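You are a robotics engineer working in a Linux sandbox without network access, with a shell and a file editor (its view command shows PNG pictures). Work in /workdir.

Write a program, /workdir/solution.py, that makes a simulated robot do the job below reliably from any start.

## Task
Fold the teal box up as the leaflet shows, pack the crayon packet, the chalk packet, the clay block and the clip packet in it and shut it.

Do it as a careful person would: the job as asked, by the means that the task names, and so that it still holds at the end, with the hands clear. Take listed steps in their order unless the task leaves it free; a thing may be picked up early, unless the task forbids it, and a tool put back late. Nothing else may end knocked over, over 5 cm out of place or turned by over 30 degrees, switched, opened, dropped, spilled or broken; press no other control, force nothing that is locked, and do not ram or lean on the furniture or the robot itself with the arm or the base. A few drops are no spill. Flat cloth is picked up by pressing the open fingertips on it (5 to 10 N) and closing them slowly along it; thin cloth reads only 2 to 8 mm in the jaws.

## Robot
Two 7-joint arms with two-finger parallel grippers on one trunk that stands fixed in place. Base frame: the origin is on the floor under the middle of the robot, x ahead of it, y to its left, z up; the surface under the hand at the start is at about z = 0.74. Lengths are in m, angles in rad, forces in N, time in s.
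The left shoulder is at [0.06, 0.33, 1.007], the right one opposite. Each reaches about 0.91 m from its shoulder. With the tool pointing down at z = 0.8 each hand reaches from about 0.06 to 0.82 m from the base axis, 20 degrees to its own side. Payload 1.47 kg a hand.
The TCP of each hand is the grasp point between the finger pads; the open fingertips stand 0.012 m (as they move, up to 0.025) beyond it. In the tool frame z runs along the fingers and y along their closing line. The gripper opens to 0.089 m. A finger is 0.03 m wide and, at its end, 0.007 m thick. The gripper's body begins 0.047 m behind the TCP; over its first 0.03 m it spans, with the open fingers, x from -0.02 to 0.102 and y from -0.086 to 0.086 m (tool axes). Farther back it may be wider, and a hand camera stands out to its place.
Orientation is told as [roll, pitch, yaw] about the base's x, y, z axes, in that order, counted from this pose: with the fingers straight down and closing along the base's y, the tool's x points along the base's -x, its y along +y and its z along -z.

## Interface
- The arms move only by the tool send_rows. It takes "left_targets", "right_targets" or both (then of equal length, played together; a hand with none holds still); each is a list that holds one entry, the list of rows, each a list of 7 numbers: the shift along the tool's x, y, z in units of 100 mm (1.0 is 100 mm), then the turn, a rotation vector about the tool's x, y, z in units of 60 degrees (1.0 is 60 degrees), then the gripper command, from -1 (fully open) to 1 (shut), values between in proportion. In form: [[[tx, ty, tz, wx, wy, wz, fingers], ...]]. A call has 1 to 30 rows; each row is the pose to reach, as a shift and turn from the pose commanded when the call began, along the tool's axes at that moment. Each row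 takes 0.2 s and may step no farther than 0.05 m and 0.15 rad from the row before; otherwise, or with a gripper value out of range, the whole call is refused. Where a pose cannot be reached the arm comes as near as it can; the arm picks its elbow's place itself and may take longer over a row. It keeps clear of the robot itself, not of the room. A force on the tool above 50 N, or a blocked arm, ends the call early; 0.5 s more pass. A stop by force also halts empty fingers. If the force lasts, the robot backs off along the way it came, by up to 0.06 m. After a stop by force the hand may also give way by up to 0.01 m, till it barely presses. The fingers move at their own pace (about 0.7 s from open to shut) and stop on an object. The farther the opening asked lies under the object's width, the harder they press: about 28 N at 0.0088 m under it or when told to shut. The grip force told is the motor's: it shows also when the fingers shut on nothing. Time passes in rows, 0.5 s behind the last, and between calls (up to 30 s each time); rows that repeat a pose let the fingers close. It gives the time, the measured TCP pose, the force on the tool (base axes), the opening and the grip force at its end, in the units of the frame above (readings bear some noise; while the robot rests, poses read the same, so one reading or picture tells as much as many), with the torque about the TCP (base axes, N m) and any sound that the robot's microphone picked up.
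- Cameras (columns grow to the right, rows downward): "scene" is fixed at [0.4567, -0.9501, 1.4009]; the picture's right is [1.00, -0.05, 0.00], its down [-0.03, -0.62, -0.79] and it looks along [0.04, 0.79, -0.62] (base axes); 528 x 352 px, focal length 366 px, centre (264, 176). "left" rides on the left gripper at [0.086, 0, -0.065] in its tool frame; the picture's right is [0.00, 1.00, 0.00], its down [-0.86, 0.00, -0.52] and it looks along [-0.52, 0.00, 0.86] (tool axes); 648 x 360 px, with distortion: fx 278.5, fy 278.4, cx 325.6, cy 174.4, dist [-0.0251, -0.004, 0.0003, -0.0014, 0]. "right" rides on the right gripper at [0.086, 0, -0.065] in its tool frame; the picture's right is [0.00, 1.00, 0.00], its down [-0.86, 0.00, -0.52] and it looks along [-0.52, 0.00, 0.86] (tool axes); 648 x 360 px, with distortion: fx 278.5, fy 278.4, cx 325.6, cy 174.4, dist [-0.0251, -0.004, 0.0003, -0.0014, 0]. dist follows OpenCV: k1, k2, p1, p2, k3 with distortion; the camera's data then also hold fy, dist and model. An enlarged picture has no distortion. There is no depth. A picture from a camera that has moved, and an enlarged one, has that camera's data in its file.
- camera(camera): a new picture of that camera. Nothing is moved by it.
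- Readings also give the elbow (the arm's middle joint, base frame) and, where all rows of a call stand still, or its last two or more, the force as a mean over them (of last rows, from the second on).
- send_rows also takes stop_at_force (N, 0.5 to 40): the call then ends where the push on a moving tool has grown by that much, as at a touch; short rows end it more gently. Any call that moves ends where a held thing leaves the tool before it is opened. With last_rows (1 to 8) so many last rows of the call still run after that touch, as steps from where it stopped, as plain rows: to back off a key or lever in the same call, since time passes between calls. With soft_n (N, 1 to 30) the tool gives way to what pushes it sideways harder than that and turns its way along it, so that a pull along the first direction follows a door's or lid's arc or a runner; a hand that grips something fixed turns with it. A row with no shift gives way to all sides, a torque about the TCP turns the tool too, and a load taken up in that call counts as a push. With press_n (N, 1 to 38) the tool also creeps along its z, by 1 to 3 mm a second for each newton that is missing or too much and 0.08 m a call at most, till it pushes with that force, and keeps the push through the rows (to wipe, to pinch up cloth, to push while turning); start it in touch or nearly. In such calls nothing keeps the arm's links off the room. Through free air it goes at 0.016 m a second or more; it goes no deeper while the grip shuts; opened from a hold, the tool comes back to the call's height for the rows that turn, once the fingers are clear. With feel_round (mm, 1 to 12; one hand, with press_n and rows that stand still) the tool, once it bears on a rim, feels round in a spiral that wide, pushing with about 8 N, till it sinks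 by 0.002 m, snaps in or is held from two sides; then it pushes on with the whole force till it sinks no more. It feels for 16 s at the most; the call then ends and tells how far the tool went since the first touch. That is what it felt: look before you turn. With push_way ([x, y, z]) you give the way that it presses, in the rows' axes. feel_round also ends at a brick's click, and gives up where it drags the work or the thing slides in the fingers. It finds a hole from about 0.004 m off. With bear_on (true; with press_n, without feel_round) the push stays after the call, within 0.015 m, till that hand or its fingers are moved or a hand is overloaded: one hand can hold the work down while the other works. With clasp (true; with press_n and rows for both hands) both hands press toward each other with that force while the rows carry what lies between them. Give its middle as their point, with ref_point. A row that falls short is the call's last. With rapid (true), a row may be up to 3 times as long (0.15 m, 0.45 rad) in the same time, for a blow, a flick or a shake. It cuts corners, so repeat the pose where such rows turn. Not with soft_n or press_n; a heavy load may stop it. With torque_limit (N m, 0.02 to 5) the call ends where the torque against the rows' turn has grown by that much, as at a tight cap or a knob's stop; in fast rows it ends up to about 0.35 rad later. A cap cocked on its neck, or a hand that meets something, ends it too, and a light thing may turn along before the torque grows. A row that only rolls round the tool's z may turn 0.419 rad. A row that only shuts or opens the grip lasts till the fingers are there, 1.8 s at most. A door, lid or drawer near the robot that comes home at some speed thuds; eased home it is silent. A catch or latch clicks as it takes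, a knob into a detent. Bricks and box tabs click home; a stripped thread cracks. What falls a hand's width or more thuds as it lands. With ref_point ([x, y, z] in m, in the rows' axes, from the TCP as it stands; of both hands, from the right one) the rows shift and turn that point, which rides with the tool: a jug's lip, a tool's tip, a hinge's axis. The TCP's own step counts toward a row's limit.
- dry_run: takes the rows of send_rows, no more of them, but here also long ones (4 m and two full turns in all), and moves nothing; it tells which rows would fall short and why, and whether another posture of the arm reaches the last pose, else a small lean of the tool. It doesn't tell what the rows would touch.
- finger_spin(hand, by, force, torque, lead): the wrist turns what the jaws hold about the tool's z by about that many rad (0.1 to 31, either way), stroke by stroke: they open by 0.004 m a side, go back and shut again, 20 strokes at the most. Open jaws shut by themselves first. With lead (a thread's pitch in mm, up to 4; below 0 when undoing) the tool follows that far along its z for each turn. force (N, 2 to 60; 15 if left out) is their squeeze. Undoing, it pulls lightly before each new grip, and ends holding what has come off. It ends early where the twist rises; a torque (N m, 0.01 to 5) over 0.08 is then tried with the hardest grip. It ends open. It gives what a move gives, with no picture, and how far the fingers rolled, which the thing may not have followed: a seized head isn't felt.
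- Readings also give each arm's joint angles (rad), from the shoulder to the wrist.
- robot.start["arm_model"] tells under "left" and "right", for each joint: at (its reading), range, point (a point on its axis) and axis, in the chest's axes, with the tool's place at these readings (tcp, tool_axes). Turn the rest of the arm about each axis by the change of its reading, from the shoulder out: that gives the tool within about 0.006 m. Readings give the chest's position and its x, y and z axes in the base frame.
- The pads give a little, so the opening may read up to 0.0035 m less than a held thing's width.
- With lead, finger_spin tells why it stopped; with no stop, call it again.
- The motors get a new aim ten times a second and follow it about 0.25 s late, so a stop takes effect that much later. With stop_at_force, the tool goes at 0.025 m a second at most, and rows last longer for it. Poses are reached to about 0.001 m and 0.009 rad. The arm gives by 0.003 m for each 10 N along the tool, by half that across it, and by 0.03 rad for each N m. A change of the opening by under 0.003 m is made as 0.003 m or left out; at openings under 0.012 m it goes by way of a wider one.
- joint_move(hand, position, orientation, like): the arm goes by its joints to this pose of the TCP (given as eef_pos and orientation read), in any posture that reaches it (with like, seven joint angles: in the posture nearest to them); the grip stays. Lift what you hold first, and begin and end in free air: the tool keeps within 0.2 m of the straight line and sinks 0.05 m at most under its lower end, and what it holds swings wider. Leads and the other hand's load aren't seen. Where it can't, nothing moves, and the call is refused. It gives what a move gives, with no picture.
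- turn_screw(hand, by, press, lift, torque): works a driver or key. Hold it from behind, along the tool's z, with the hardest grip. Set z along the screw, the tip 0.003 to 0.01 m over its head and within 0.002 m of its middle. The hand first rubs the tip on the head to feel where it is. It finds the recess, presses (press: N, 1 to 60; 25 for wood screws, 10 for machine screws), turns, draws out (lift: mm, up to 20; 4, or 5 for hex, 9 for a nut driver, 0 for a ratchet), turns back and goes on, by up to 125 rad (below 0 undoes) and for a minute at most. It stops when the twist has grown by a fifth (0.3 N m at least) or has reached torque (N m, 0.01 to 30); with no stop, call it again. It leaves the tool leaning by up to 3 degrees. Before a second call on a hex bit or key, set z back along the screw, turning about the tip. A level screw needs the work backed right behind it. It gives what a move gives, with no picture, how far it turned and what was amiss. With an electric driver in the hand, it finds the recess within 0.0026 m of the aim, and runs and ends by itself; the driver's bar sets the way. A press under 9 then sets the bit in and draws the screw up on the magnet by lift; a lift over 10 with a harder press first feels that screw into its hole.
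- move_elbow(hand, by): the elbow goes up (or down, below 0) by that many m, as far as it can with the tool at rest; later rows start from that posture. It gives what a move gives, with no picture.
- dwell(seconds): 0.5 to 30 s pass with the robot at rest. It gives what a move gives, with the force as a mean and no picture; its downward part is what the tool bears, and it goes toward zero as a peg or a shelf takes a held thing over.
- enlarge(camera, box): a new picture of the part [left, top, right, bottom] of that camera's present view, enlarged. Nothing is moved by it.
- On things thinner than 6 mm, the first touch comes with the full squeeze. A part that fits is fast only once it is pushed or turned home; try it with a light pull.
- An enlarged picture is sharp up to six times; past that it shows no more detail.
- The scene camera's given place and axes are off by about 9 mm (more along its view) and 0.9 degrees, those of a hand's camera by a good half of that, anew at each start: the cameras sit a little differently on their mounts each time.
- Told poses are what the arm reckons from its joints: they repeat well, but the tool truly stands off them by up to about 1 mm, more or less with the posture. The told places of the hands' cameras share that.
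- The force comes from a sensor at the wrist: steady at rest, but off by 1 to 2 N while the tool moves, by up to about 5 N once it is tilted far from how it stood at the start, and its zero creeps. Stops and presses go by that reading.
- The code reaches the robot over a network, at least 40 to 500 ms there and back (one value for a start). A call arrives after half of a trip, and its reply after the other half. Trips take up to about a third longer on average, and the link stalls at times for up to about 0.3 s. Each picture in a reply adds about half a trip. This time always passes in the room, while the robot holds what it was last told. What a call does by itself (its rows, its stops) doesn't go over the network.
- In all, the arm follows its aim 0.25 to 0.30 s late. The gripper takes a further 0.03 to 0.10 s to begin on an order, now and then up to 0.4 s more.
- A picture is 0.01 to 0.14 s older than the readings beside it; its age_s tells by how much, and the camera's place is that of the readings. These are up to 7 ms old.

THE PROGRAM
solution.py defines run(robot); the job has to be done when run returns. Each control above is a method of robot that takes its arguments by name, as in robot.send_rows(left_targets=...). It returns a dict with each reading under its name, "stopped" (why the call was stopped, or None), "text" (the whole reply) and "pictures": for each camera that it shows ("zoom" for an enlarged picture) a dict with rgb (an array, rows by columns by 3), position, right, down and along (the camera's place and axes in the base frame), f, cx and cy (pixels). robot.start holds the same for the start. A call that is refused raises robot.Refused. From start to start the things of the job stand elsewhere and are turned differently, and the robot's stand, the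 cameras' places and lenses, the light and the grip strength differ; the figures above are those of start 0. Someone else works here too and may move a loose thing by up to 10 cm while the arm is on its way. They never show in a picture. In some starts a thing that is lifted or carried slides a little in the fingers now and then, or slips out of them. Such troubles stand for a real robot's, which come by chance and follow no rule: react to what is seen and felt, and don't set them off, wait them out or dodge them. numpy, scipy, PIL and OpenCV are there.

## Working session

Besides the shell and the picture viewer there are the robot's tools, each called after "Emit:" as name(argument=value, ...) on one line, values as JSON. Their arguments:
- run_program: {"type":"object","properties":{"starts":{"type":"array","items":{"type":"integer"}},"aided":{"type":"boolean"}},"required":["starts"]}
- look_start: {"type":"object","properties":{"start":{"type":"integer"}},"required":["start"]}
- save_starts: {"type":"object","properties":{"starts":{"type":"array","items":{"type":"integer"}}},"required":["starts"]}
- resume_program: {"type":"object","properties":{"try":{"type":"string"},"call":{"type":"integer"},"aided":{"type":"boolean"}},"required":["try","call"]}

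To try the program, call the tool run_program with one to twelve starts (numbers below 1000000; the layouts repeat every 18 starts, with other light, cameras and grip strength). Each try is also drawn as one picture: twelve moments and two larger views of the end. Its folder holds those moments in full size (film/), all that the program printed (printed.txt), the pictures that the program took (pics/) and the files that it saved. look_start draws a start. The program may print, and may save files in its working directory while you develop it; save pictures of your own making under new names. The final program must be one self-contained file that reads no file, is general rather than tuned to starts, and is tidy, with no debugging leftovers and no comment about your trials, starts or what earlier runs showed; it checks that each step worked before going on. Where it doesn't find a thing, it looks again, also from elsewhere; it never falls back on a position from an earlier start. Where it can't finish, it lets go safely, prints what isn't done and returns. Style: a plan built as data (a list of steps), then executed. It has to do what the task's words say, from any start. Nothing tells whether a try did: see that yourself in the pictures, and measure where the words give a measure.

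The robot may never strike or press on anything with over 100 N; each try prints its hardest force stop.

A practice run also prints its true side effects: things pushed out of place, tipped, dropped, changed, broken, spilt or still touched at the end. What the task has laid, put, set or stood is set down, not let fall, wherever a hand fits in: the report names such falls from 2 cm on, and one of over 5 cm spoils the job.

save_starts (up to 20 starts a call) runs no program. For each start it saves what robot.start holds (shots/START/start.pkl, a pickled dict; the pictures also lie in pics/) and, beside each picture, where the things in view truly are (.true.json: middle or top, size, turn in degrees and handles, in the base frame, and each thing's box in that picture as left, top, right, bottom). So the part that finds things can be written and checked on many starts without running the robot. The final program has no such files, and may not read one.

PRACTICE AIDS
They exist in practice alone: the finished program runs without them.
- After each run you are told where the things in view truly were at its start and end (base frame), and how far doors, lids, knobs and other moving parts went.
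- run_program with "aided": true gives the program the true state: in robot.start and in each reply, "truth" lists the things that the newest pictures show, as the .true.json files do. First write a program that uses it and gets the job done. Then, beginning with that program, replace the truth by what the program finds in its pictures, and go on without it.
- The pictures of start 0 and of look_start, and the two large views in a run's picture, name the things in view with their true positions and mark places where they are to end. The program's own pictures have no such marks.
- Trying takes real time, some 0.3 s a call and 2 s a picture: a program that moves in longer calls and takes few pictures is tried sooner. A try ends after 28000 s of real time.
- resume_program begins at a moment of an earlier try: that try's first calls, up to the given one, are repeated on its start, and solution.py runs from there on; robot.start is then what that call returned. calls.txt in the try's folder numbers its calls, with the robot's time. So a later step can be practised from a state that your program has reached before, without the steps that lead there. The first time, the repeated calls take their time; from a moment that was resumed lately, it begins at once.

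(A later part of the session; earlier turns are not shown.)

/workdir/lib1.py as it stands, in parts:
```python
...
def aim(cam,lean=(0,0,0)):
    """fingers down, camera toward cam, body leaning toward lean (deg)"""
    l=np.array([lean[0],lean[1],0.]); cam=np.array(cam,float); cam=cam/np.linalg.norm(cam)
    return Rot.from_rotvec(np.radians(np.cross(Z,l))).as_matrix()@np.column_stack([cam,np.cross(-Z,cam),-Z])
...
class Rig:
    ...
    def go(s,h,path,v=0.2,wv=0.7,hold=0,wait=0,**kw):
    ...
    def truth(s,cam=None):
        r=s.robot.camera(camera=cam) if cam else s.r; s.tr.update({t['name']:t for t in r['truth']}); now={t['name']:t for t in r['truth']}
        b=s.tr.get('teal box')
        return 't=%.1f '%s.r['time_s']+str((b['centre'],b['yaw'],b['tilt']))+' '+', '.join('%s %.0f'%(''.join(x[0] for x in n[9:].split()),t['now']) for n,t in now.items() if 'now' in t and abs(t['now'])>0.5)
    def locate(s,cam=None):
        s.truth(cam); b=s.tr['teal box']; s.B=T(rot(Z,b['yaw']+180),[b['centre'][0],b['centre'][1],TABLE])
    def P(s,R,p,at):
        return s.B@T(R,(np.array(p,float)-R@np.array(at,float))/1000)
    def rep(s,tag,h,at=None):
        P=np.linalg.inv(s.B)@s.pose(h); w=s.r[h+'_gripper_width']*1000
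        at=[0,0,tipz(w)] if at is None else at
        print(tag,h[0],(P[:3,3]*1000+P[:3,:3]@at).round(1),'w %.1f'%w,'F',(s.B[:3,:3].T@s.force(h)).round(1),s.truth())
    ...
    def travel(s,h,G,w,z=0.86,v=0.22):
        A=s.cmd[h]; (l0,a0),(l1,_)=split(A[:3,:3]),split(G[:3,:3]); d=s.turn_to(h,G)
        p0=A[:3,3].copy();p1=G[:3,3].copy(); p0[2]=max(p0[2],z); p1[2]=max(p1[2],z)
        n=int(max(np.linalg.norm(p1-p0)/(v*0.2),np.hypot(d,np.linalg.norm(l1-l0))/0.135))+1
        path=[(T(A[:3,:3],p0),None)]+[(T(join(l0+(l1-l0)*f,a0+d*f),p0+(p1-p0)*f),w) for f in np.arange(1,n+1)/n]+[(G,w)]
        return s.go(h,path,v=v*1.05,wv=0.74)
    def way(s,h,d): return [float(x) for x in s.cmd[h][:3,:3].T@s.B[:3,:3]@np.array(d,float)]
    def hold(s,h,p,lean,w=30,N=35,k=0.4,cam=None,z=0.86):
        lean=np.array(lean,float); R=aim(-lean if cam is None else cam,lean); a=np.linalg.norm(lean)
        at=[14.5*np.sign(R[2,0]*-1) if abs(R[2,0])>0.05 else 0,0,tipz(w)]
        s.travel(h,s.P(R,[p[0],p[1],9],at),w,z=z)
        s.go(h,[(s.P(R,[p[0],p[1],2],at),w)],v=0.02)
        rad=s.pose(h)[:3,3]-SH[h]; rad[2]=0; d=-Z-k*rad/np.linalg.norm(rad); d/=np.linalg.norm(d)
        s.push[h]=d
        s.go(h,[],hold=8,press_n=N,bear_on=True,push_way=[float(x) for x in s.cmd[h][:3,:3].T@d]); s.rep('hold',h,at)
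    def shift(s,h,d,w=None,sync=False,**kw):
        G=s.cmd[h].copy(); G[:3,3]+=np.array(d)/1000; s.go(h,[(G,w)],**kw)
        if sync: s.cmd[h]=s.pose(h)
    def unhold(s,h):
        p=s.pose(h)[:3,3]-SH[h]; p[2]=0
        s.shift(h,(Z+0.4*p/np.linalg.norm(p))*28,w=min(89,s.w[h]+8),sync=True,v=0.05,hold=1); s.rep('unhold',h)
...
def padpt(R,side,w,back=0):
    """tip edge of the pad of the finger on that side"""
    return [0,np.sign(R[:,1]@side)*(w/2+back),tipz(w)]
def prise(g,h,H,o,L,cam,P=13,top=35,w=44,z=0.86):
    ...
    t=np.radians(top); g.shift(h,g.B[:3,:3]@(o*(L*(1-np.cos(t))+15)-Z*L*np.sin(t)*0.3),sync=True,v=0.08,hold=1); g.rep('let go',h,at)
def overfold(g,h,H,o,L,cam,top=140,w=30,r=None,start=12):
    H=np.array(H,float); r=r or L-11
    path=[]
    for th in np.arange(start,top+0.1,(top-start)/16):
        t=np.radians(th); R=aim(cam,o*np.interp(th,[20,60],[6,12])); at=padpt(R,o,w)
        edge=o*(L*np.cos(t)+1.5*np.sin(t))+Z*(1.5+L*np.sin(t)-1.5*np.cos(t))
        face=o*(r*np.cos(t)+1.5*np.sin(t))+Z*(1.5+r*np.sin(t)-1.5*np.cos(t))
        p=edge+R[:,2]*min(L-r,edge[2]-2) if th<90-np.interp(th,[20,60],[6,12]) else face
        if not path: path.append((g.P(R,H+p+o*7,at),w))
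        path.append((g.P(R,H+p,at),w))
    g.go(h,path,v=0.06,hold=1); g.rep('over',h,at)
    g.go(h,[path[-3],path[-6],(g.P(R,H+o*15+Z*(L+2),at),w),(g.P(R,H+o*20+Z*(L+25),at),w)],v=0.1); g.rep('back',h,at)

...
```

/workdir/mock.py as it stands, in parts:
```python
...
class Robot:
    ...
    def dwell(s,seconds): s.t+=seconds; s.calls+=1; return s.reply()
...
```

View /workdir/start0/pics/000_scene.png

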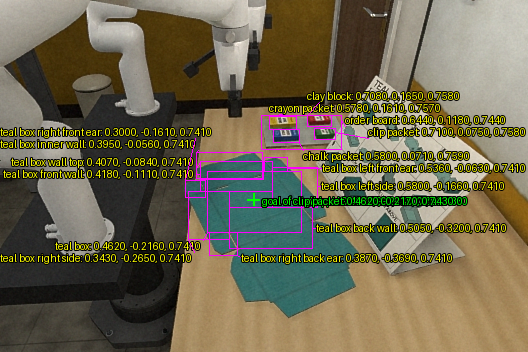

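View /workdir/v/top0.png

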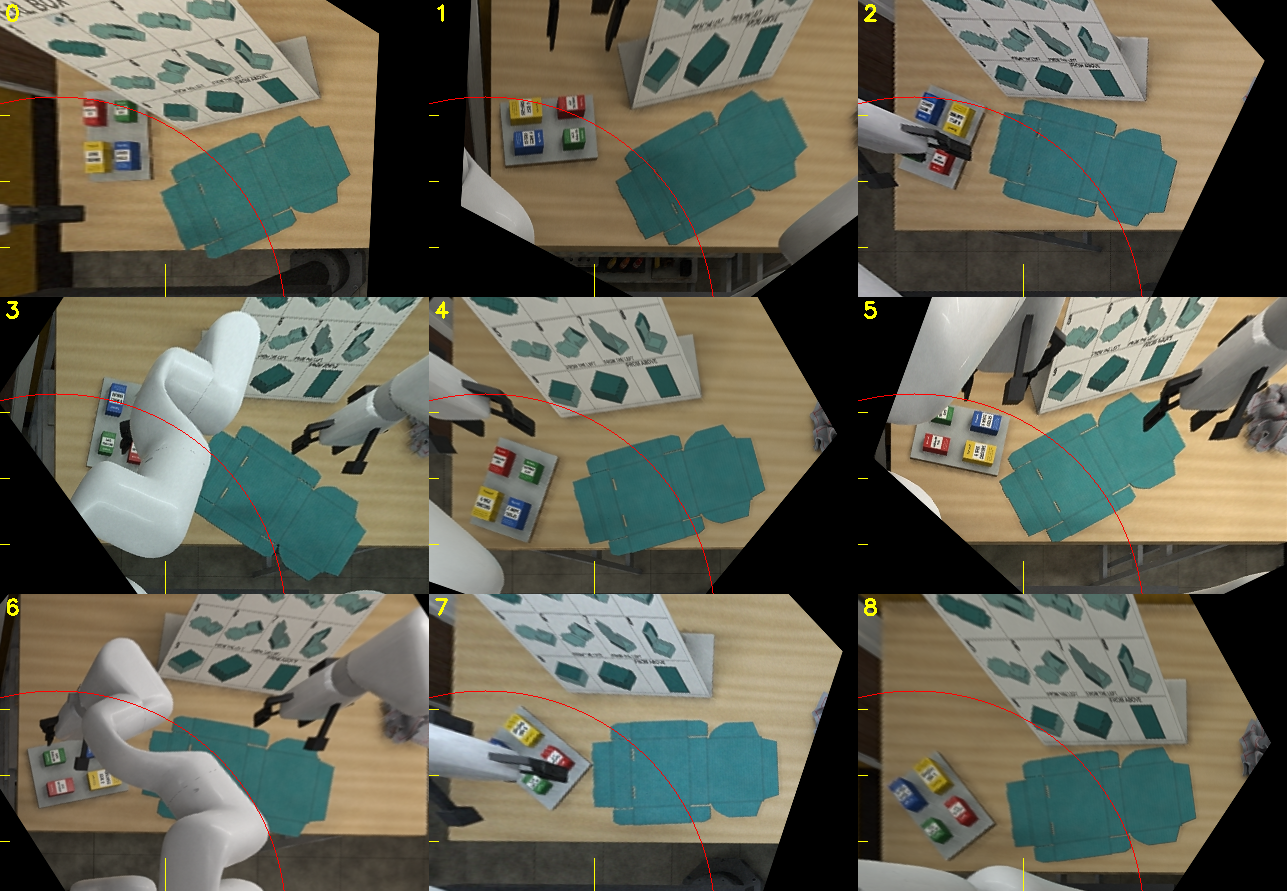

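View /workdir/v/top1.png

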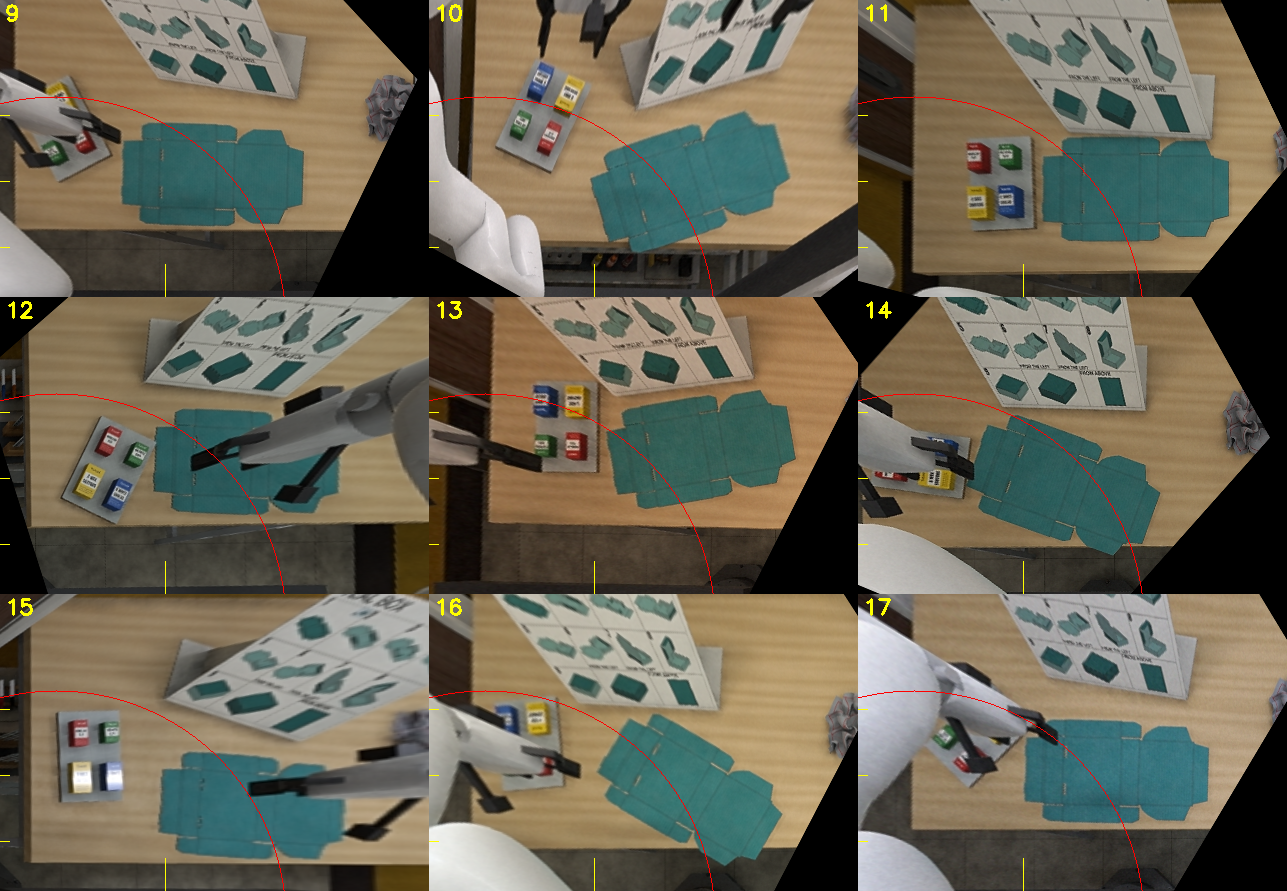

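View /workdir/v/ortho0.png

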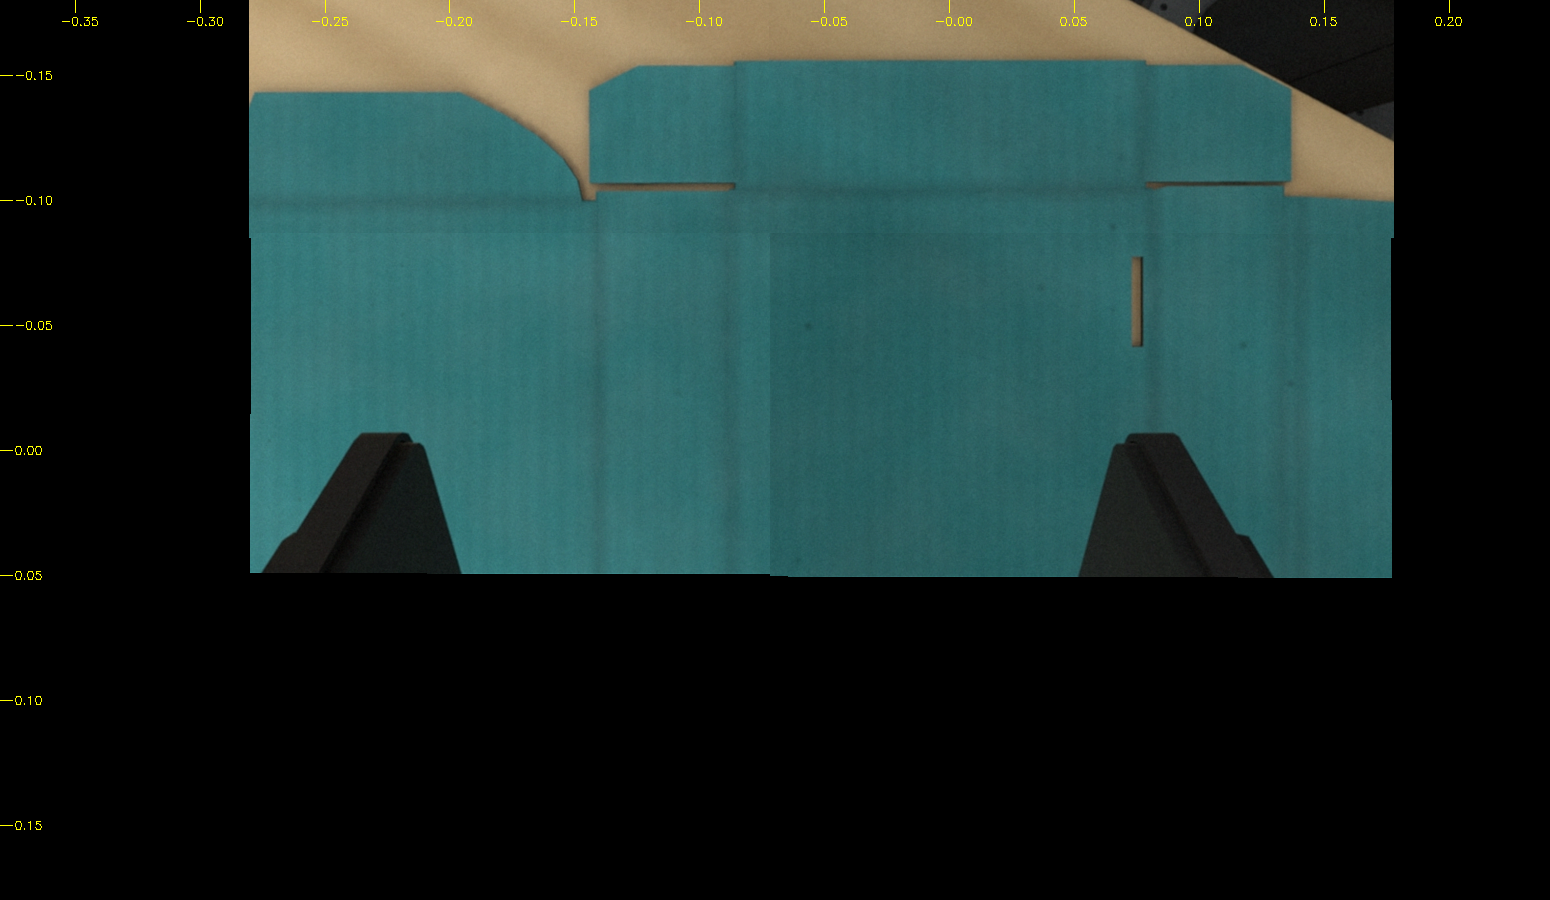

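```bash
cd /workdir; ls runs; ls runs/002*/pics runs/003*/pics | head -40; cat rect.py; cat topv.py; cat runs/023*/solution.py | sed -n '/^def run/,$p'; cat runs/025*/solution.py | sed -n '/^def run/,$p'; cat runs/024*/solution.py | sed -n '/^def run/,$p'
```

```text
002_start4
003_start1
004_start1
005_start1
006_start7
007_start7
008_start7
009_start7
010_start7
011_start7
012_start7
013_start7
014_start7
015_start7
016_start7
017_start7
018_start7
019_start7
020_start7
021_start9
022_start9
023_start9
024_start9
025_start9
026_start9
027_start9
028_start9
029_start9
runs/002_start4/pics:
000_left.json
000_left.png
000_right.json
000_right.png
000_scene.json
000_scene.png
001_zoom.json
001_zoom.png
002_zoom.json
002_zoom.png
003_zoom.json
003_zoom.png
004_zoom.json
004_zoom.png
005_zoom.json
005_zoom.png
006_zoom.json
006_zoom.png
007_zoom.json
007_zoom.png
008_zoom.json
008_zoom.png
009_zoom.json
009_zoom.png

runs/003_start1/pics:
000_left.json
000_left.png
000_right.json
000_right.png
000_scene.json
000_scene.png
002_right.json
002_right.png
003_zoom.json
003_zoom.png
004_zoom.json
004_zoom.png
005_zoom.json
from lib0 import *
import cv2
from PIL import Image
import json
P=pickle.load(open('runs/005_start1/grip.pkl','rb'))
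outs=[]
for k,full in ((3,'2'),(5,'4'),(7,'6')):
    p,pos,o=P[k]; R=ori2R(o)
    s=0.0003
    A,Z=np.meshgrid(np.arange(-0.095,0.095,s),np.arange(-0.09,0.04,s))
    L=np.stack([A,0*A,Z],-1) if k==3 else np.stack([0*A,A,Z],-1)
    X=L@R.T+pos
    d=X-p['position']; z=d@p['along']
    x=(d@p['right'])/z*p['f']+p['cx']; y=(d@p['down'])/z*p['f']+p['cy']
    im=cv2.remap(p['rgb'],x.astype('f4'),y.astype('f4'),cv2.INTER_CUBIC)
    im=(255*(im/255.)**0.5).astype('u1')
    for a in range(-90,91,10):
        px=int((a/1000+0.095)/s); cv2.line(im,(px,0),(px,500),(0,255,0) if a==0 else (255,255,0),1); cv2.putText(im,f'{a}',(px-10,12),0,0.35,(255,0,0))
    for a in range(-80,41,10):
        px=int((a/1000+0.09)/s); cv2.line(im,(0,px),(700,px),(0,255,0) if a==0 else (255,255,0),1); cv2.putText(im,f'{a}',(0,px),0,0.35,(255,0,0))
    outs.append(im)
Image.fromarray(np.hstack(outs)).save('v/a.png')
import numpy as np,cv2,json,pickle
def proj(c,P):
    d=P-np.array(c['position']); z=d@np.array(c['along'])
    return np.stack([c['cx']+c['f']*(d@np.array(c['right']))/z,c['cy']+c['f']*(d@np.array(c['down']))/z],-1)
ims=[]
S=330
for s in range(18):
    st=pickle.load(open(f'shots/{s}/start.pkl','rb')); c=st['pictures']['scene']
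    xs=1.05-np.arange(int(0.9*S))/S; ys=0.5-np.arange(int(1.3*S))/S
    X,Y=np.meshgrid(xs,ys,indexing='ij'); uv=proj(c,np.stack([X,Y,np.full_like(X,0.74)],-1)).astype(np.float32)
    im=cv2.remap(c['rgb'][...,::-1].copy(),uv[...,0],uv[...,1],cv2.INTER_LINEAR)
    tr={}
    for cam in('scene','left','right'):
        for t in json.load(open(f'shots/{s}/pics/000_{cam}.true.json'))['things']: tr[t['name']]=t
    px=lambda x,y:(int((0.5-y)*S),int((1.05-x)*S))
    b=tr['teal box']; o=tr.get('order board')
    print(s,b['centre'][:2],round((b['yaw']+360)%360-180),'dL %.2f'%np.hypot(b['centre'][0]-.06,b['centre'][1]-.33),'board',o and (o['centre'][:2],o['yaw']), 'chest',np.round(st['chest position'],3), [k for k in tr if 'teal' not in k and 'packet' not in k and k not in('clay block','order board')])
    cv2.circle(im,px(0.06,0.33),int(0.7*S),(0,0,255),1)
    for x in(0.3,0.5,0.7): cv2.line(im,px(x,0.5),px(x,0.47),(0,255,255),1)
    cv2.line(im,px(0.15,0),px(0.25,0),(0,255,255),1)
    cv2.putText(im,str(s),(5,20),0,0.7,(0,255,255),2); ims.append(im)
for k in range(2):
    cv2.imwrite(f'v/top{k}.png',np.vstack([np.hstack(ims[k*9+i*3:k*9+i*3+3]) for i in range(3)]))
def run(robot):
    g=Rig(robot); g.locate('scene')
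    g.hold('left',[55,50],25*V); g.locate()
    prise(g,'right',[-101.5,50,0],-U,53,-V)
    g.locate(); overfold(g,'right',[-101.5,-20,0],-U,53,-V,top=144)
    g.locate(); g.travel('right',g.P(aim(-V),[0,-150,110],[0,0,0]),44)
    g.unhold('left'); g.hold('left',[-45,50],25*V,z=0.76); g.locate()
    g.travel('right',g.P(aim(-V),[170,-120,110],[0,0,0]),44)
    prise(g,'right',[101.5,50,0],U,53,-V)
    g.locate(); overfold(g,'right',[101.5,-20,0],U,53,-V,top=144)
    g.travel('right',g.P(aim(-V),[130,-120,110],[0,0,0]),0)
    g.unhold('left'); g.hold('left',[0,70],25*V,w=60,z=0.76)
    g.locate(); ear(g,'right',U,-V,-V)
    g.locate(); ear(g,'right',-U,-V,-V)
    g.unhold('left'); g.travel('left',g.P(aim(-V),[-140,160,110],[0,0,0]),0)
    g.locate(); g.hold('right',[0,-120],-18*V,w=60,cam=-V); g.locate()
    ear(g,'left',-U,V,-V)
    g.locate(); ear(g,'left',U,V,-V)
    g.travel('left',g.P(aim(U),[0,200,110],[0,0,0]),44)
    g.unhold('right'); g.locate(); g.hold('right',[0,-55],-25*V,w=30,cam=-V,z=0.76)
    g.locate(); prise(g,'left',[0,86.5,0],V,110,U,P=9,top=48)
    g.locate(); roll(g,'left',U)
    print(g.truth('scene'))
def run(robot):
    g=Rig(robot); g.locate('left'); h='left'
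    H=np.array([0,86.5,0]); o=V; L=110; w=44
    R=aim(U,6*o); at=padpt(R,o,w)
    g.go(h,[(g.P(R,H+o*(L+5)-Z*0.6,at),w),(g.P(R,H+o*(L-2)-Z*0.6,at),w)],v=0.02); g.rep('at edge',h,at)
    C=g.cmd[h]; path=[]
    for z in np.arange(4,53,4):
        G=C.copy(); G[:3,3]+=g.B[:3,:3]@(-o*0.0085*z*z+Z*z)/1000; path.append((G,w))
    g.go(h,path,wait=6,press_n=15,push_way=g.way(h,-o)); g.rep('up',h,at)
    g.shift(h,g.B[:3,:3]@(o*42-Z*25),sync=True,v=0.08,hold=1); g.rep('let go',h,at)
    g.locate(); w=40
    def pt(th,r,lean):
        t=np.radians(th); R=aim(U,lean*o); at=padpt(R,o,w)
        return (g.P(R,H+o*r*np.cos(t)+Z*(r*np.sin(t)),at),w)
    g.go(h,[pt(0.3,115,6),pt(0.3,104,6)],v=0.05); g.rep('2a',h,at)
    for th in(10,20,35,50,65,80):
        g.go(h,[pt(th-5,103-th*0.1,min(20,6+th*0.4)),pt(th,103-th*0.1,min(20,8+th*0.4))],v=0.06); g.rep('2a',h,at)
    g.go(h,[pt(60,105,20),pt(40,110,20),pt(25,125,20)],v=0.08); g.rep('rel',h,at)
def run(robot):
    g=Rig(robot); g.locate('left'); h='left'
    H=np.array([0,86.5,0]); o=V; L=110; w=44
    R=aim(U,6*o); at=padpt(R,o,w)
    g.go(h,[(g.P(R,H+o*(L+5)-Z*0.6,at),w),(g.P(R,H+o*(L-2)-Z*0.6,at),w)],v=0.02); g.rep('at edge',h,at)
    g.go(h,[],hold=5,press_n=14,push_way=g.way(h,-o)); g.rep('pressed',h,at)
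    ts=np.radians(np.arange(0,49,3))
    p=[o*L*np.cos(t)*(1-0.04*t*t)+Z*L*np.sin(t) for t in ts]
    for i in range(0,len(p)-2,2):
        C=g.cmd[h]; path=[]
        for j in(1,2):
            G=C.copy(); G[:3,3]+=g.B[:3,:3]@(p[i+j]-p[i])/1000; path.append((G,w))
        g.go(h,path,press_n=14,push_way=g.way(h,-o)); g.rep('up',h,at)
    g.shift(h,g.B[:3,:3]@(o*55-Z*25),sync=True,v=0.08,hold=1); g.rep('let go',h,at)
    g.locate(); roll(g,'left',U)
    print(g.truth('scene'))
```

```bash
cd /workdir; python3 - <<'E'
s=open('lib1.py').read()
i=s.index('def overfold')
s=s[:i]+'''def overfold(g,h,H,o,L,cam,top=150,dwell=8,w=30,start=18,l=12):
    H=np.array(H,float); r=L-14; R=aim(cam,o*l); at=padpt(R,o,w)
    def pt(th,out=0,dz=0):
        t=np.radians(th)
        edge=o*(L*np.cos(t)+1.5*np.sin(t))+Z*(1.5+L*np.sin(t)-1.5*np.cos(t))
        face=o*(r*np.cos(t)+1.5*np.sin(t))+Z*(1.5+r*np.sin(t)-1.5*np.cos(t))
        p=edge+R[:,2]*min(L-r,edge[2]-4) if th<90-l else face
        return (g.P(R,H+p+o*out+Z*dz,at),w)
    arc=lambda a,b:[pt(t) for t in np.linspace(a,b,int(abs(b-a)/12)+2)]
    g.go(h,[pt(start,out=9)]+arc(start,top),v=0.08,hold=1); g.rep('over',h,at)
    if dwell: g.r=g.robot.dwell(seconds=dwell); g.rep('dwelt',h,at)
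    g.go(h,arc(top,75)+[pt(75,dz=45)],v=0.1); g.rep('back',h,at)
def ear(g,h,o,e,cam,zt=7,z=0.86,end=12):
    H=o*101.5+e*83.2; R=aim(cam)
    def pt(x,y,w,zz=zt): return (g.P(R,H-o*x+e*y+Z*zz,padpt(R,-o,w)),w)
    g.travel(h,pt(-36,42,0,60)[0],0,z=z)
    g.go(h,[pt(-36,42,0),pt(-10,42,0),pt(10,38,20),pt(25,27,44),pt(32,5,50)],v=0.07); g.rep('ear 105',h)
    g.go(h,[pt(28,-22,44),pt(20,-28,32),pt(end,-30,end+7)],v=0.05,hold=1); g.rep('pinched',h)
    g.go(h,[pt(20,-25,34),pt(28,-10,44),pt(28,0,44,70)],v=0.1); g.rep('ear done',h)
def front(g,h):
    H=np.array([0,86.5,0]); o=V; L=110; w=44
    R=aim(U,6*o); at=padpt(R,o,w)
    g.travel(h,g.P(R,H+o*(L+5)+Z*8,at),w)
    g.go(h,[(g.P(R,H+o*(L+5)-Z*0.6,at),w),(g.P(R,H+o*(L-2)-Z*0.6,at),w)],v=0.02); g.rep('at edge',h,at)
    C=g.cmd[h]; path=[]
    for z in np.arange(4,53,4):
        G=C.copy(); G[:3,3]+=g.B[:3,:3]@(-o*0.0085*z*z+Z*z)/1000; path.append((G,w))
    g.go(h,path,wait=6,press_n=15,push_way=g.way(h,-o)); g.rep('up',h,at)
    g.shift(h,g.B[:3,:3]@(o*42-Z*25),sync=True,v=0.08,hold=1); g.rep('let go',h,at)
    g.locate(); w=40
    def pt(th,r,lean):
        t=np.radians(th); R=aim(U,lean*o); at=padpt(R,o,w)
        return (g.P(R,H+o*r*np.cos(t)+Z*(r*np.sin(t)),at),w)
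    g.go(h,[pt(0.3,115,6),pt(0.3,104,6)],v=0.05); g.rep('2a',h,at)
    for th,r in((10,102),(20,101),(35,98),(50,93),(65,86),(80,78),(92,72)):
        g.go(h,[pt(th-6,r+1,min(25,6+th*0.4)),pt(th,r,min(25,8+th*0.4))],v=0.06); g.rep('2a',h,at)
    g.go(h,[pt(70,85,25),pt(50,100,25),pt(50,125,25)],v=0.08); g.rep('rel',h,at)
'''
open('lib1.py','w').write(s)
E
cat > body.py <<'E'
def run(robot):
    g=Rig(robot); g.locate('scene')
    g.hold('left',[55,50],25*V); g.locate()
    prise(g,'right',[-101.5,50,0],-U,53,-V,top=52)
    g.locate(); overfold(g,'right',[-101.5,-20,0],-U,53,-V)
    g.locate(); g.travel('right',g.P(aim(-V),[0,-150,110],[0,0,0]),44)
    g.unhold('left'); g.hold('left',[-45,50],25*V,z=0.76); g.locate()
    g.travel('right',g.P(aim(-V),[170,-120,110],[0,0,0]),44)
    prise(g,'right',[101.5,50,0],U,53,-V,top=52)
    g.locate(); overfold(g,'right',[101.5,-20,0],U,53,-V)
    g.travel('right',g.P(aim(-V),[130,-120,110],[0,0,0]),0)
    g.unhold('left'); g.hold('left',[0,70],25*V,w=60,z=0.76)
    g.locate(); ear(g,'right',U,-V,-V)
    g.locate(); ear(g,'right',-U,-V,-V)
    g.unhold('left'); g.travel('left',g.P(aim(-V),[-140,160,110],[0,0,0]),0)
    g.locate(); g.hold('right',[0,-120],-18*V,w=60,cam=-V); g.locate()
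    ear(g,'left',-U,V,-V)
    g.locate(); ear(g,'left',U,V,-V)
    g.travel('left',g.P(aim(U),[0,200,110],[0,0,0]),44)
    g.unhold('right'); g.locate(); g.hold('right',[0,-55],-25*V,w=30,cam=-V,z=0.76)
    g.locate(); front(g,'left')
    print(g.truth('scene'))
E
cat lib1.py body.py > solution.py; python3 mock.py 9 | grep -E "MOCK|=="
```

```text
   MOCK call 6 t=17 {'hands': 14.385}
   MOCK call 22 t=59 {'hands': 14.785}
   MOCK call 24 t=65 {'hands': 18.189}
   MOCK call 26 t=76 {'hands': 18.189}
== start 9 calls 71 t 154
```

Emit:
run_program(starts=[9], aided=true)

```text
start 9: the program ran to its end; ended at 167 s after 71 calls; force stops 1, the hardest at 51 N; side effects: art box is still touched; picture: runs/030_start9/film.png
truly, at the start (base frame, m): teal box middle [0.515, -0.069, 0.741], turned 179.0 degrees; crayon packet middle [0.727, 0.292, 0.757], turned 118.0 degrees; teal box inside top [0.515, -0.071, 0.743], turned 179.0 degrees; chalk packet middle [0.686, 0.371, 0.759], turned 118.0 degrees; clay block middle [0.612, 0.231, 0.758], turned 118.0 degrees; clip packet middle [0.57, 0.311, 0.758], turned 118.0 degrees; teal box back wall middle [0.512, -0.182, 0.741], turned to -0.0 degrees (shut 90.0, open 0.0); teal box right side middle [0.387, -0.066, 0.741], turned to 0.0 degrees (shut 90.0, open 0.0); teal box right back ear middle [0.384, -0.178, 0.741], turned to 0.0 degrees (shut 90.0, open 0.0); teal box front wall middle [0.518, 0.044, 0.741], turned to -0.0 degrees (shut 90.0, open 0.0); teal box left side middle [0.643, -0.072, 0.741], turned to 0.0 degrees (shut 90.0, open 0.0); teal box left back ear middle [0.64, -0.185, 0.741], turned to 0.0 degrees (shut 90.0, open 0.0); teal box wall top middle [0.519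, 0.074, 0.741], turned to -0.0 degrees (shut 90.0, open 0.0); order board middle [0.649, 0.301, 0.744], turned 118.0 degrees; teal box right front ear middle [0.39, 0.047, 0.741], turned to -0.0 degrees (shut 90.0, open 0.0); teal box lid middle [0.509, -0.29, 0.741], turned to 0.0 degrees (shut 90.0, open 0.0)
truly, at the end (base frame, m): teal box middle [0.532, -0.033, 0.741], turned 175.0 degrees; crayon packet middle [0.729, 0.297, 0.757], turned 116.0 degrees; teal box inside top [0.531, -0.035, 0.743], turned 175.0 degrees; chalk packet middle [0.689, 0.377, 0.759], turned 116.0 degrees; clay block middle [0.612, 0.239, 0.758], turned 116.0 degrees; clip packet middle [0.572, 0.32, 0.758], turned 116.0 degrees; teal box back wall middle [0.522, -0.146, 0.741], turned to 0.3 degrees (shut 90.0, open 0.0); teal box right side middle [0.428, -0.025, 0.768], turned to 84.7 degrees (shut 90.0, open 0.0); teal box inner wall middle [0.546, 0.137, 0.753], turned to -0.6 degrees (shut 90.0, open 0.0); teal box right back ear middle [0.419, -0.137, 0.768], turned to 1.7 degrees (shut 90.0, open 0.0); teal box wall top middle [0.543, 0.109, 0.743], turned to 19.4 degrees (shut 90.0, open 0.0); teal box left back ear middle [0.627, -0.154, 0.768], turned to 11.3 degrees (shut 90.0, open 0.0); teal box left side middle [0.642, -0.043, 0.766], turned to 69.0 degrees (shut 90.0, open 0.0); teal box front wall middle [0.541, 0.08, 0.742], turned to 0.4 degrees (shut 90.0, open 0.0); teal box left front ear middle [0.622, 0.043, 0.777], turned to 89.7 degrees (shut 90.0, open 0.0); teal box right front ear middle [0.438, 0.088, 0.768], turned to 0.9 degrees (shut 90.0, open 0.0)
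truly, parts that move: teal box back wall turns from 90 (shut) to 0 (open) degrees: -0 at the start, -11.3 to 0.6 on the way, 0.3 at the end; teal box right side turns from 90 (shut) to 0 (open) degrees: 0 at the start, 0 to 143.7 on the way, 84.7 at the end; teal box right back ear turns from 90 (shut) to 0 (open) degrees: 0 at the start, -20.8 to 18.3 on the way, 1.7 at the end; teal box front wall turns from 90 (shut) to 0 (open) degrees: -0 at the start, -2.7 to 2.4 on the way, 0.4 at the end; teal box left side turns from 90 (shut) to 0 (open) degrees: 0 at the start, 0 to 137.9 on the way, 69 at the end; teal box left back ear turns from 90 (shut) to 0 (open) degrees: 0 at the start, -6.7 to 27.6 on the way, 11.3 at the end; teal box wall top turns from 90 (shut) to 0 (open) degrees: -0 at the start, -0 to 48.1 on the way, 19.4 at the end; teal box right front ear turns from 90 (shut) to 0 (open) degrees: -0 at the start, -20.9 to 5.6 on the way, 0.9 at the end
done l [94.3 84.3 69.4] w 44.1 F [ 0.   0.5 -0.7] t=132.4 ([0.533, -0.035, 0.742], 175.0, 0) lfe 92, rbe 2, ls 69, lbe 11, l 1, rs 85, wt 1, rlw 1
OFF right 0.026904654383467737
unhold r [  -8.1 -100.7   11. ] w 67.9 F [0.2 0.2 0.3] t=138.7 ([0.53, -0.032, 0.742], 175.0, 0) rbe 2, lbe 11, iw 1, wt 1, rs 85, lfe 90, ls 69
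hold r [ -1.  -54.2   2.1] w 31.8 F [-5.1 -0.2 32.7] t=143.9 ([0.531, -0.032, 0.741], 175.0, 0) iw 1, rs 85, rbe 2, wt 1, lbe 11, ls 69, lfe 90, rfe 1
at edge l [  0.4 196.1   0.6] w 44.8 F [0.4 2.9 2.8] t=146.9 ([0.531, -0.032, 0.741], 175.0, 0) iw 1, wt 1, rs 85, rbe 2, rfe 1, lbe 11, lfe 90, ls 69
up l [  0.7 164.5  51.8] w 45.1 F [0.  4.4 1.5] t=151.4 ([0.531, -0.033, 0.741], 175.0, 0) iw 15, wt 48, fw 2, lfe 90, rs 85, rbe 2, rfe 1, lbe 11, ls 69
let go l [ -0.4 202.1  25.7] w 44.1 F [-0.1  0.5 -0.3] t=153.0 ([0.531, -0.033, 0.741], 175.0, 0) iw 1, wt 20, fw 1, rs 85, rbe 2, lbe 11, ls 69, rfe 1, lfe 90
2a l [  0.9 196.5   1.9] w 40.9 F [-0.8  5.6  2.5] t=155.5 ([0.531, -0.033, 0.741], 175.0, 0) iw -2, wt 12, rs 85, rbe 2, rfe 1, lbe 11, lfe 90, ls 69
   >> stopped in row 2 (left hand): the held thing left the tool; the commanded pose is now the measured one
2a l [  0.7 190.8  18. ] w 39.5 F [0.6 2.9 0.9] t=156.6 ([0.531, -0.033, 0.741], 175.0, 0) iw 2, wt 26, rs 85, rbe 2, rfe 1, lfe 90, lbe 11, ls 69
2a l [ -0.4 183.5  34.4] w 39.2 F [-0.6  1.8 -0.9] t=157.6 ([0.531, -0.033, 0.741], 175.0, 0) iw 6, wt 34, fw 2, rs 85, rbe 2, lfe 90, rfe 1, lbe 11, ls 69
2a l [ -0.5 169.5  54.5] w 39.2 F [-0.   0.4  0.4] t=159.6 ([0.531, -0.033, 0.741], 175.0, 0) iw -1, wt 19, rs 85, rbe 2, lfe 90, lbe 11, ls 69, rfe 1
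2a l [ -0.1 149.   70.1] w 39.2 F [ 0.1  0.8 -0.1] t=160.8 ([0.531, -0.033, 0.741], 175.0, 0) iw -1, wt 19, rs 85, rbe 2, lfe 90, lbe 11, ls 69, rfe 1
2a l [ -0.5 125.8  76.8] w 39.2 F [ 0.1  0.4 -0.2] t=162.0 ([0.531, -0.033, 0.741], 175.0, 0) wt 19, iw -1, rs 85, lfe 90, rbe 2, lbe 11, ls 69, rfe 1
2a l [ -0.2 103.   75. ] w 39.2 F [0.4 1.  0.1] t=163.2 ([0.531, -0.033, 0.741], 175.0, 0) lfe 90, rs 85, wt 19, rbe 2, iw -1, lbe 11, ls 69, rfe 1
2a l [-0.8 86.6 71. ] w 39.2 F [0.2 0.9 0.3] t=164.2 ([0.532, -0.033, 0.741], 175.0, 0) lfe 90, rs 85, rbe 2, wt 19, lbe 11, ls 69, iw -1, rfe 1
rel l [ -0.5 168.9  95.2] w 39.2 F [ 0.2  0.8 -0.1] t=166.4 ([0.532, -0.033, 0.741], 175.0, 0) rs 85, iw -1, rbe 2, wt 19, lbe 11, ls 69, lfe 90, rfe 1
t=166.4 ([0.532, -0.033, 0.741], 175.0, 0) rs 85, iw -1, rbe 2, wt 19, lbe 11, ls 69, lfe 90, rfe 1
```

```bash
cd /workdir; cut -c1-220 runs/030_start9/printed.txt | head -60
```

```text
hold l [54.4 49.6  2.7] w 31.8 F [-1.8  2.6 28.4] t=12.5 ([0.515, -0.069, 0.741], 178.0, 0) 
at edge r [-153.2   50.5    0.9] w 44.8 F [-2.6  0.2  4.3] t=24.0 ([0.515, -0.069, 0.741], 178.0, 0) 
prised r [-133.5   50.1   41.5] w 45.5 F [-7.4  0.3  2.5] t=27.2 ([0.515, -0.069, 0.741], 179.0, 0) rs 48
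let go r [-164.6   49.9   28.9] w 44.1 F [0.2 0.4 0.1] t=28.6 ([0.515, -0.069, 0.741], 179.0, 0) rs 20
over r [-70.5 -20.5  26.2] w 30.8 F [-6.5 -2.8 11.3] t=33.0 ([0.515, -0.069, 0.741], 179.0, 0) rs 141, rbe -12, rfe -12
dwelt r [-69.5 -20.6  24.7] w 30.4 F [-5.6 -2.   9.4] t=41.6 ([0.515, -0.069, 0.741], 179.0, 0) rs 144, rbe -21, rfe -21
back r [-113.9  -19.9   83.2] w 29.7 F [-0.   0.1  0.2] t=44.4 ([0.515, -0.069, 0.741], 179.0, 0) rs 85, rbe -8, rfe -8
OFF left 0.029350080624642248
unhold l [55.5 36.4  9.7] w 38.8 F [0.5 0.  0.9] t=48.5 ([0.515, -0.069, 0.741], 179.0, 0) rbe -8, rs 85
hold l [-44.8  49.6   2.8] w 31.1 F [-2.6  3.4 31.6] t=53.3 ([0.514, -0.07, 0.741], 179.0, 0) rs 85, rfe -8, rbe -8
at edge r [155.3  49.9   1.3] w 44.4 F [ 2.3 -0.2  3.2] t=58.9 ([0.514, -0.07, 0.741], 179.0, 0) rs 85, rfe -8, rbe -8
prised r [129.3  50.   40.8] w 43.7 F [0.3 0.4 0. ] t=62.1 ([0.514, -0.07, 0.741], 179.0, 0) rs 85, ls 10, rfe -8, rbe -8
let go r [164.3  50.   27.4] w 43.7 F [-0.   0.3  0.1] t=63.5 ([0.514, -0.07, 0.741], 179.0, 0) ls 10, rs 85, rfe -8, rbe -8
over r [ 73.4 -20.3  29.2] w 30.8 F [ 3.5 -0.1  7.2] t=67.9 ([0.513, -0.07, 0.741], 179.0, 0) ls 137, rs 85, rfe -8, lbe -3, lfe -4, rbe -8
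dwelt r [ 72.7 -20.2  28.5] w 30.8 F [ 3.2 -0.2  6.8] t=76.5 ([0.513, -0.07, 0.741], 179.0, 0) ls 138, rs 85, rfe -8, lbe -7, lfe -7, rbe -8
back r [113.6 -19.9  83.3] w 30.4 F [0.5 0.3 0. ] t=79.3 ([0.513, -0.07, 0.741], 179.0, 0) rs 85, ls 81, rfe -8, lbe -1, lfe -1, rbe -8
OFF left 0.023297564404299805
unhold l [-40.6  35.9  15.4] w 38.8 F [0.2 0.4 0.4] t=83.2 ([0.514, -0.07, 0.741], 179.0, 0) rs 85, lbe -1, rfe -8, ls 81, lfe -1
hold l [-1.4 69.8  2. ] w 63.3 F [-2.   1.8 29.9] t=87.8 ([0.514, -0.07, 0.741], 179.0, 0) lbe -1, rfe -8, lfe -1, rs 85, ls 81
OFF right 0.025254535954207364
ear 105 r [ 105.5 -110.    13.7] w 49.3 F [ 12.2 -23.8   7.8] t=91.8 ([0.51, -0.067, 0.745], 178.0, 3) lbe 28, fw 2, wt 2, lfe -2, ls 114, bw -11, rfe -8, rs 85
   >> stopped in row 6 (left hand): the force on the tool passed its limit at 51 N (the readings are from after the stop); the commanded pose is now the measured one
pinched r [110.  -77.1  14.8] w 19.2 F [1.1 0.7 0.5] t=93.8 ([0.502, -0.054, 0.741], -179.0, 0) lbe 12, fw 1, wt 1, ls 98, lfe -1, rs 85, rfe -8
ear done r [ 95.6 -83.7  71.1] w 44.1 F [0.3 0.1 0.2] t=96.6 ([0.488, -0.054, 0.741], 176.0, 0) fw 1, lbe 11, wt 1, lfe -1, ls 81, rs 84, rfe -8
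ear 105 r [-94.6 -92.2   7.7] w 50.0 F [-4.6 -8.3  4.8] t=102.4 ([0.516, -0.041, 0.743], -177.0, 1) rbe 18, fw 1, wt 1, rs 104, ls 81, rfe -8, lfe -1, bw -3
pinched r [-98.4 -55.9   6.9] w 18.5 F [-1.5 -5.2  0.4] t=104.3 ([0.518, -0.026, 0.742], 173.0, 0) rbe 5, rs 99, ls 81, rfe -8, lfe -1
ear done r [-96.1 -82.7  70.9] w 44.4 F [0.2 0.2 0.3] t=106.8 ([0.527, -0.027, 0.741], 176.0, 0) rbe 4, rs 85, ls 81, rfe -8, lfe -1
unhold l [32.9 46.1 36.7] w 67.5 F [0.1 0.4 0.2] t=108.5 ([0.527, -0.027, 0.742], 176.0, 0) rbe 4, rs 85, ls 81, rfe -8, lfe -1
hold r [  -0.7 -120.2    2. ] w 63.3 F [-3.9  1.  30. ] t=116.2 ([0.527, -0.027, 0.741], 176.0, 0) rbe 4, lbe 11, rfe -8, rs 85, ls 81
ear 105 l [-96.7  92.3   6.6] w 50.4 F [-3.5  8.2  2.8] t=120.2 ([0.54, -0.035, 0.742], 173.0, 1) bw 1, rfe 6, rs 123, lbe 11, l 1, fw -3, wt 1, iw 1, ls 81
pinched l [-101.2   54.     7.1] w 19.2 F [-1.9  1.9  1.5] t=122.0 ([0.54, -0.035, 0.741], 173.0, 0) rs 109, rfe 1, rbe 2, lbe 11, l 1, wt 1, ls 81, rlw 1
ear done l [-96.2  83.3  70.6] w 43.7 F [ 0.5  0.6 -0.3] t=123.8 ([0.541, -0.035, 0.741], 173.0, 0) rfe 1, rbe 2, lbe 11, rs 85, l 1, ls 81, wt 1, rlw 1
ear 105 l [93.  90.1  6.5] w 50.0 F [0.3 1.5 0. ] t=128.8 ([0.533, -0.035, 0.741], 175.0, 0) lfe 118, ls 85, rbe 2, lbe 11, l 1, wt 1, iw 1, rs 85
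pinched l [96.1 55.   5.6] w 19.6 F [-3.5  2.9 -0.7] t=130.6 ([0.533, -0.035, 0.742], 175.0, 0) lfe 172, ls 73, rbe 2, lbe 11, l 1, wt 1, rs 85, iw 1
ear done l [94.3 84.3 69.4] w 44.1 F [ 0.   0.5 -0.7] t=132.4 ([0.533, -0.035, 0.742], 175.0, 0) lfe 92, rbe 2, ls 69, lbe 11, l 1, rs 85, wt 1, rlw 1
OFF right 0.026904654383467737
unhold r [  -8.1 -100.7   11. ] w 67.9 F [0.2 0.2 0.3] t=138.7 ([0.53, -0.032, 0.742], 175.0, 0) rbe 2, lbe 11, iw 1, wt 1, rs 85, lfe 90, ls 69
hold r [ -1.  -54.2   2.1] w 31.8 F [-5.1 -0.2 32.7] t=143.9 ([0.531, -0.032, 0.741], 175.0, 0) iw 1, rs 85, rbe 2, wt 1, lbe 11, ls 69, lfe 90, rfe 1
at edge l [  0.4 196.1   0.6] w 44.8 F [0.4 2.9 2.8] t=146.9 ([0.531, -0.032, 0.741], 175.0, 0) iw 1, wt 1, rs 85, rbe 2, rfe 1, lbe 11, lfe 90, ls 69
up l [  0.7 164.5  51.8] w 45.1 F [0.  4.4 1.5] t=151.4 ([0.531, -0.033, 0.741], 175.0, 0) iw 15, wt 48, fw 2, lfe 90, rs 85, rbe 2, rfe 1, lbe 11, ls 69
let go l [ -0.4 202.1  25.7] w 44.1 F [-0.1  0.5 -0.3] t=153.0 ([0.531, -0.033, 0.741], 175.0, 0) iw 1, wt 20, fw 1, rs 85, rbe 2, lbe 11, ls 69, rfe 1, lfe 90
2a l [  0.9 196.5   1.9] w 40.9 F [-0.8  5.6  2.5] t=155.5 ([0.531, -0.033, 0.741], 175.0, 0) iw -2, wt 12, rs 85, rbe 2, rfe 1, lbe 11, lfe 90, ls 69
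   >> stopped in row 2 (left hand): the held thing left the tool; the commanded pose is now the measured one
2a l [  0.7 190.8  18. ] w 39.5 F [0.6 2.9 0.9] t=156.6 ([0.531, -0.033, 0.741], 175.0, 0) iw 2, wt 26, rs 85, rbe 2, rfe 1, lfe 90, lbe 11, ls 69
2a l [ -0.4 183.5  34.4] w 39.2 F [-0.6  1.8 -0.9] t=157.6 ([0.531, -0.033, 0.741], 175.0, 0) iw 6, wt 34, fw 2, rs 85, rbe 2, lfe 90, rfe 1, lbe 11, ls 69
2a l [ -0.5 169.5  54.5] w 39.2 F [-0.   0.4  0.4] t=159.6 ([0.531, -0.033, 0.741], 175.0, 0) iw -1, wt 19, rs 85, rbe 2, lfe 90, lbe 11, ls 69, rfe 1
2a l [ -0.1 149.   70.1] w 39.2 F [ 0.1  0.8 -0.1] t=160.8 ([0.531, -0.033, 0.741], 175.0, 0) iw -1, wt 19, rs 85, rbe 2, lfe 90, lbe 11, ls 69, rfe 1
2a l [ -0.5 125.8  76.8] w 39.2 F [ 0.1  0.4 -0.2] t=162.0 ([0.531, -0.033, 0.741], 175.0, 0) wt 19, iw -1, rs 85, lfe 90, rbe 2, lbe 11, ls 69, rfe 1
2a l [ -0.2 103.   75. ] w 39.2 F [0.4 1.  0.1] t=163.2 ([0.531, -0.033, 0.741], 175.0, 0) lfe 90, rs 85, wt 19, rbe 2, iw -1, lbe 11, ls 69, rfe 1
2a l [-0.8 86.6 71. ] w 39.2 F [0.2 0.9 0.3] t=164.2 ([0.532, -0.033, 0.741], 175.0, 0) lfe 90, rs 85, rbe 2, wt 19, lbe 11, ls 69, iw -1, rfe 1
rel l [ -0.5 168.9  95.2] w 39.2 F [ 0.2  0.8 -0.1] t=166.4 ([0.532, -0.033, 0.741], 175.0, 0) rs 85, iw -1, rbe 2, wt 19, lbe 11, ls 69, lfe 90, rfe 1
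t=166.4 ([0.532, -0.033, 0.741], 175.0, 0) rs 85, iw -1, rbe 2, wt 19, lbe 11, ls 69, lfe 90, rfe 1
```

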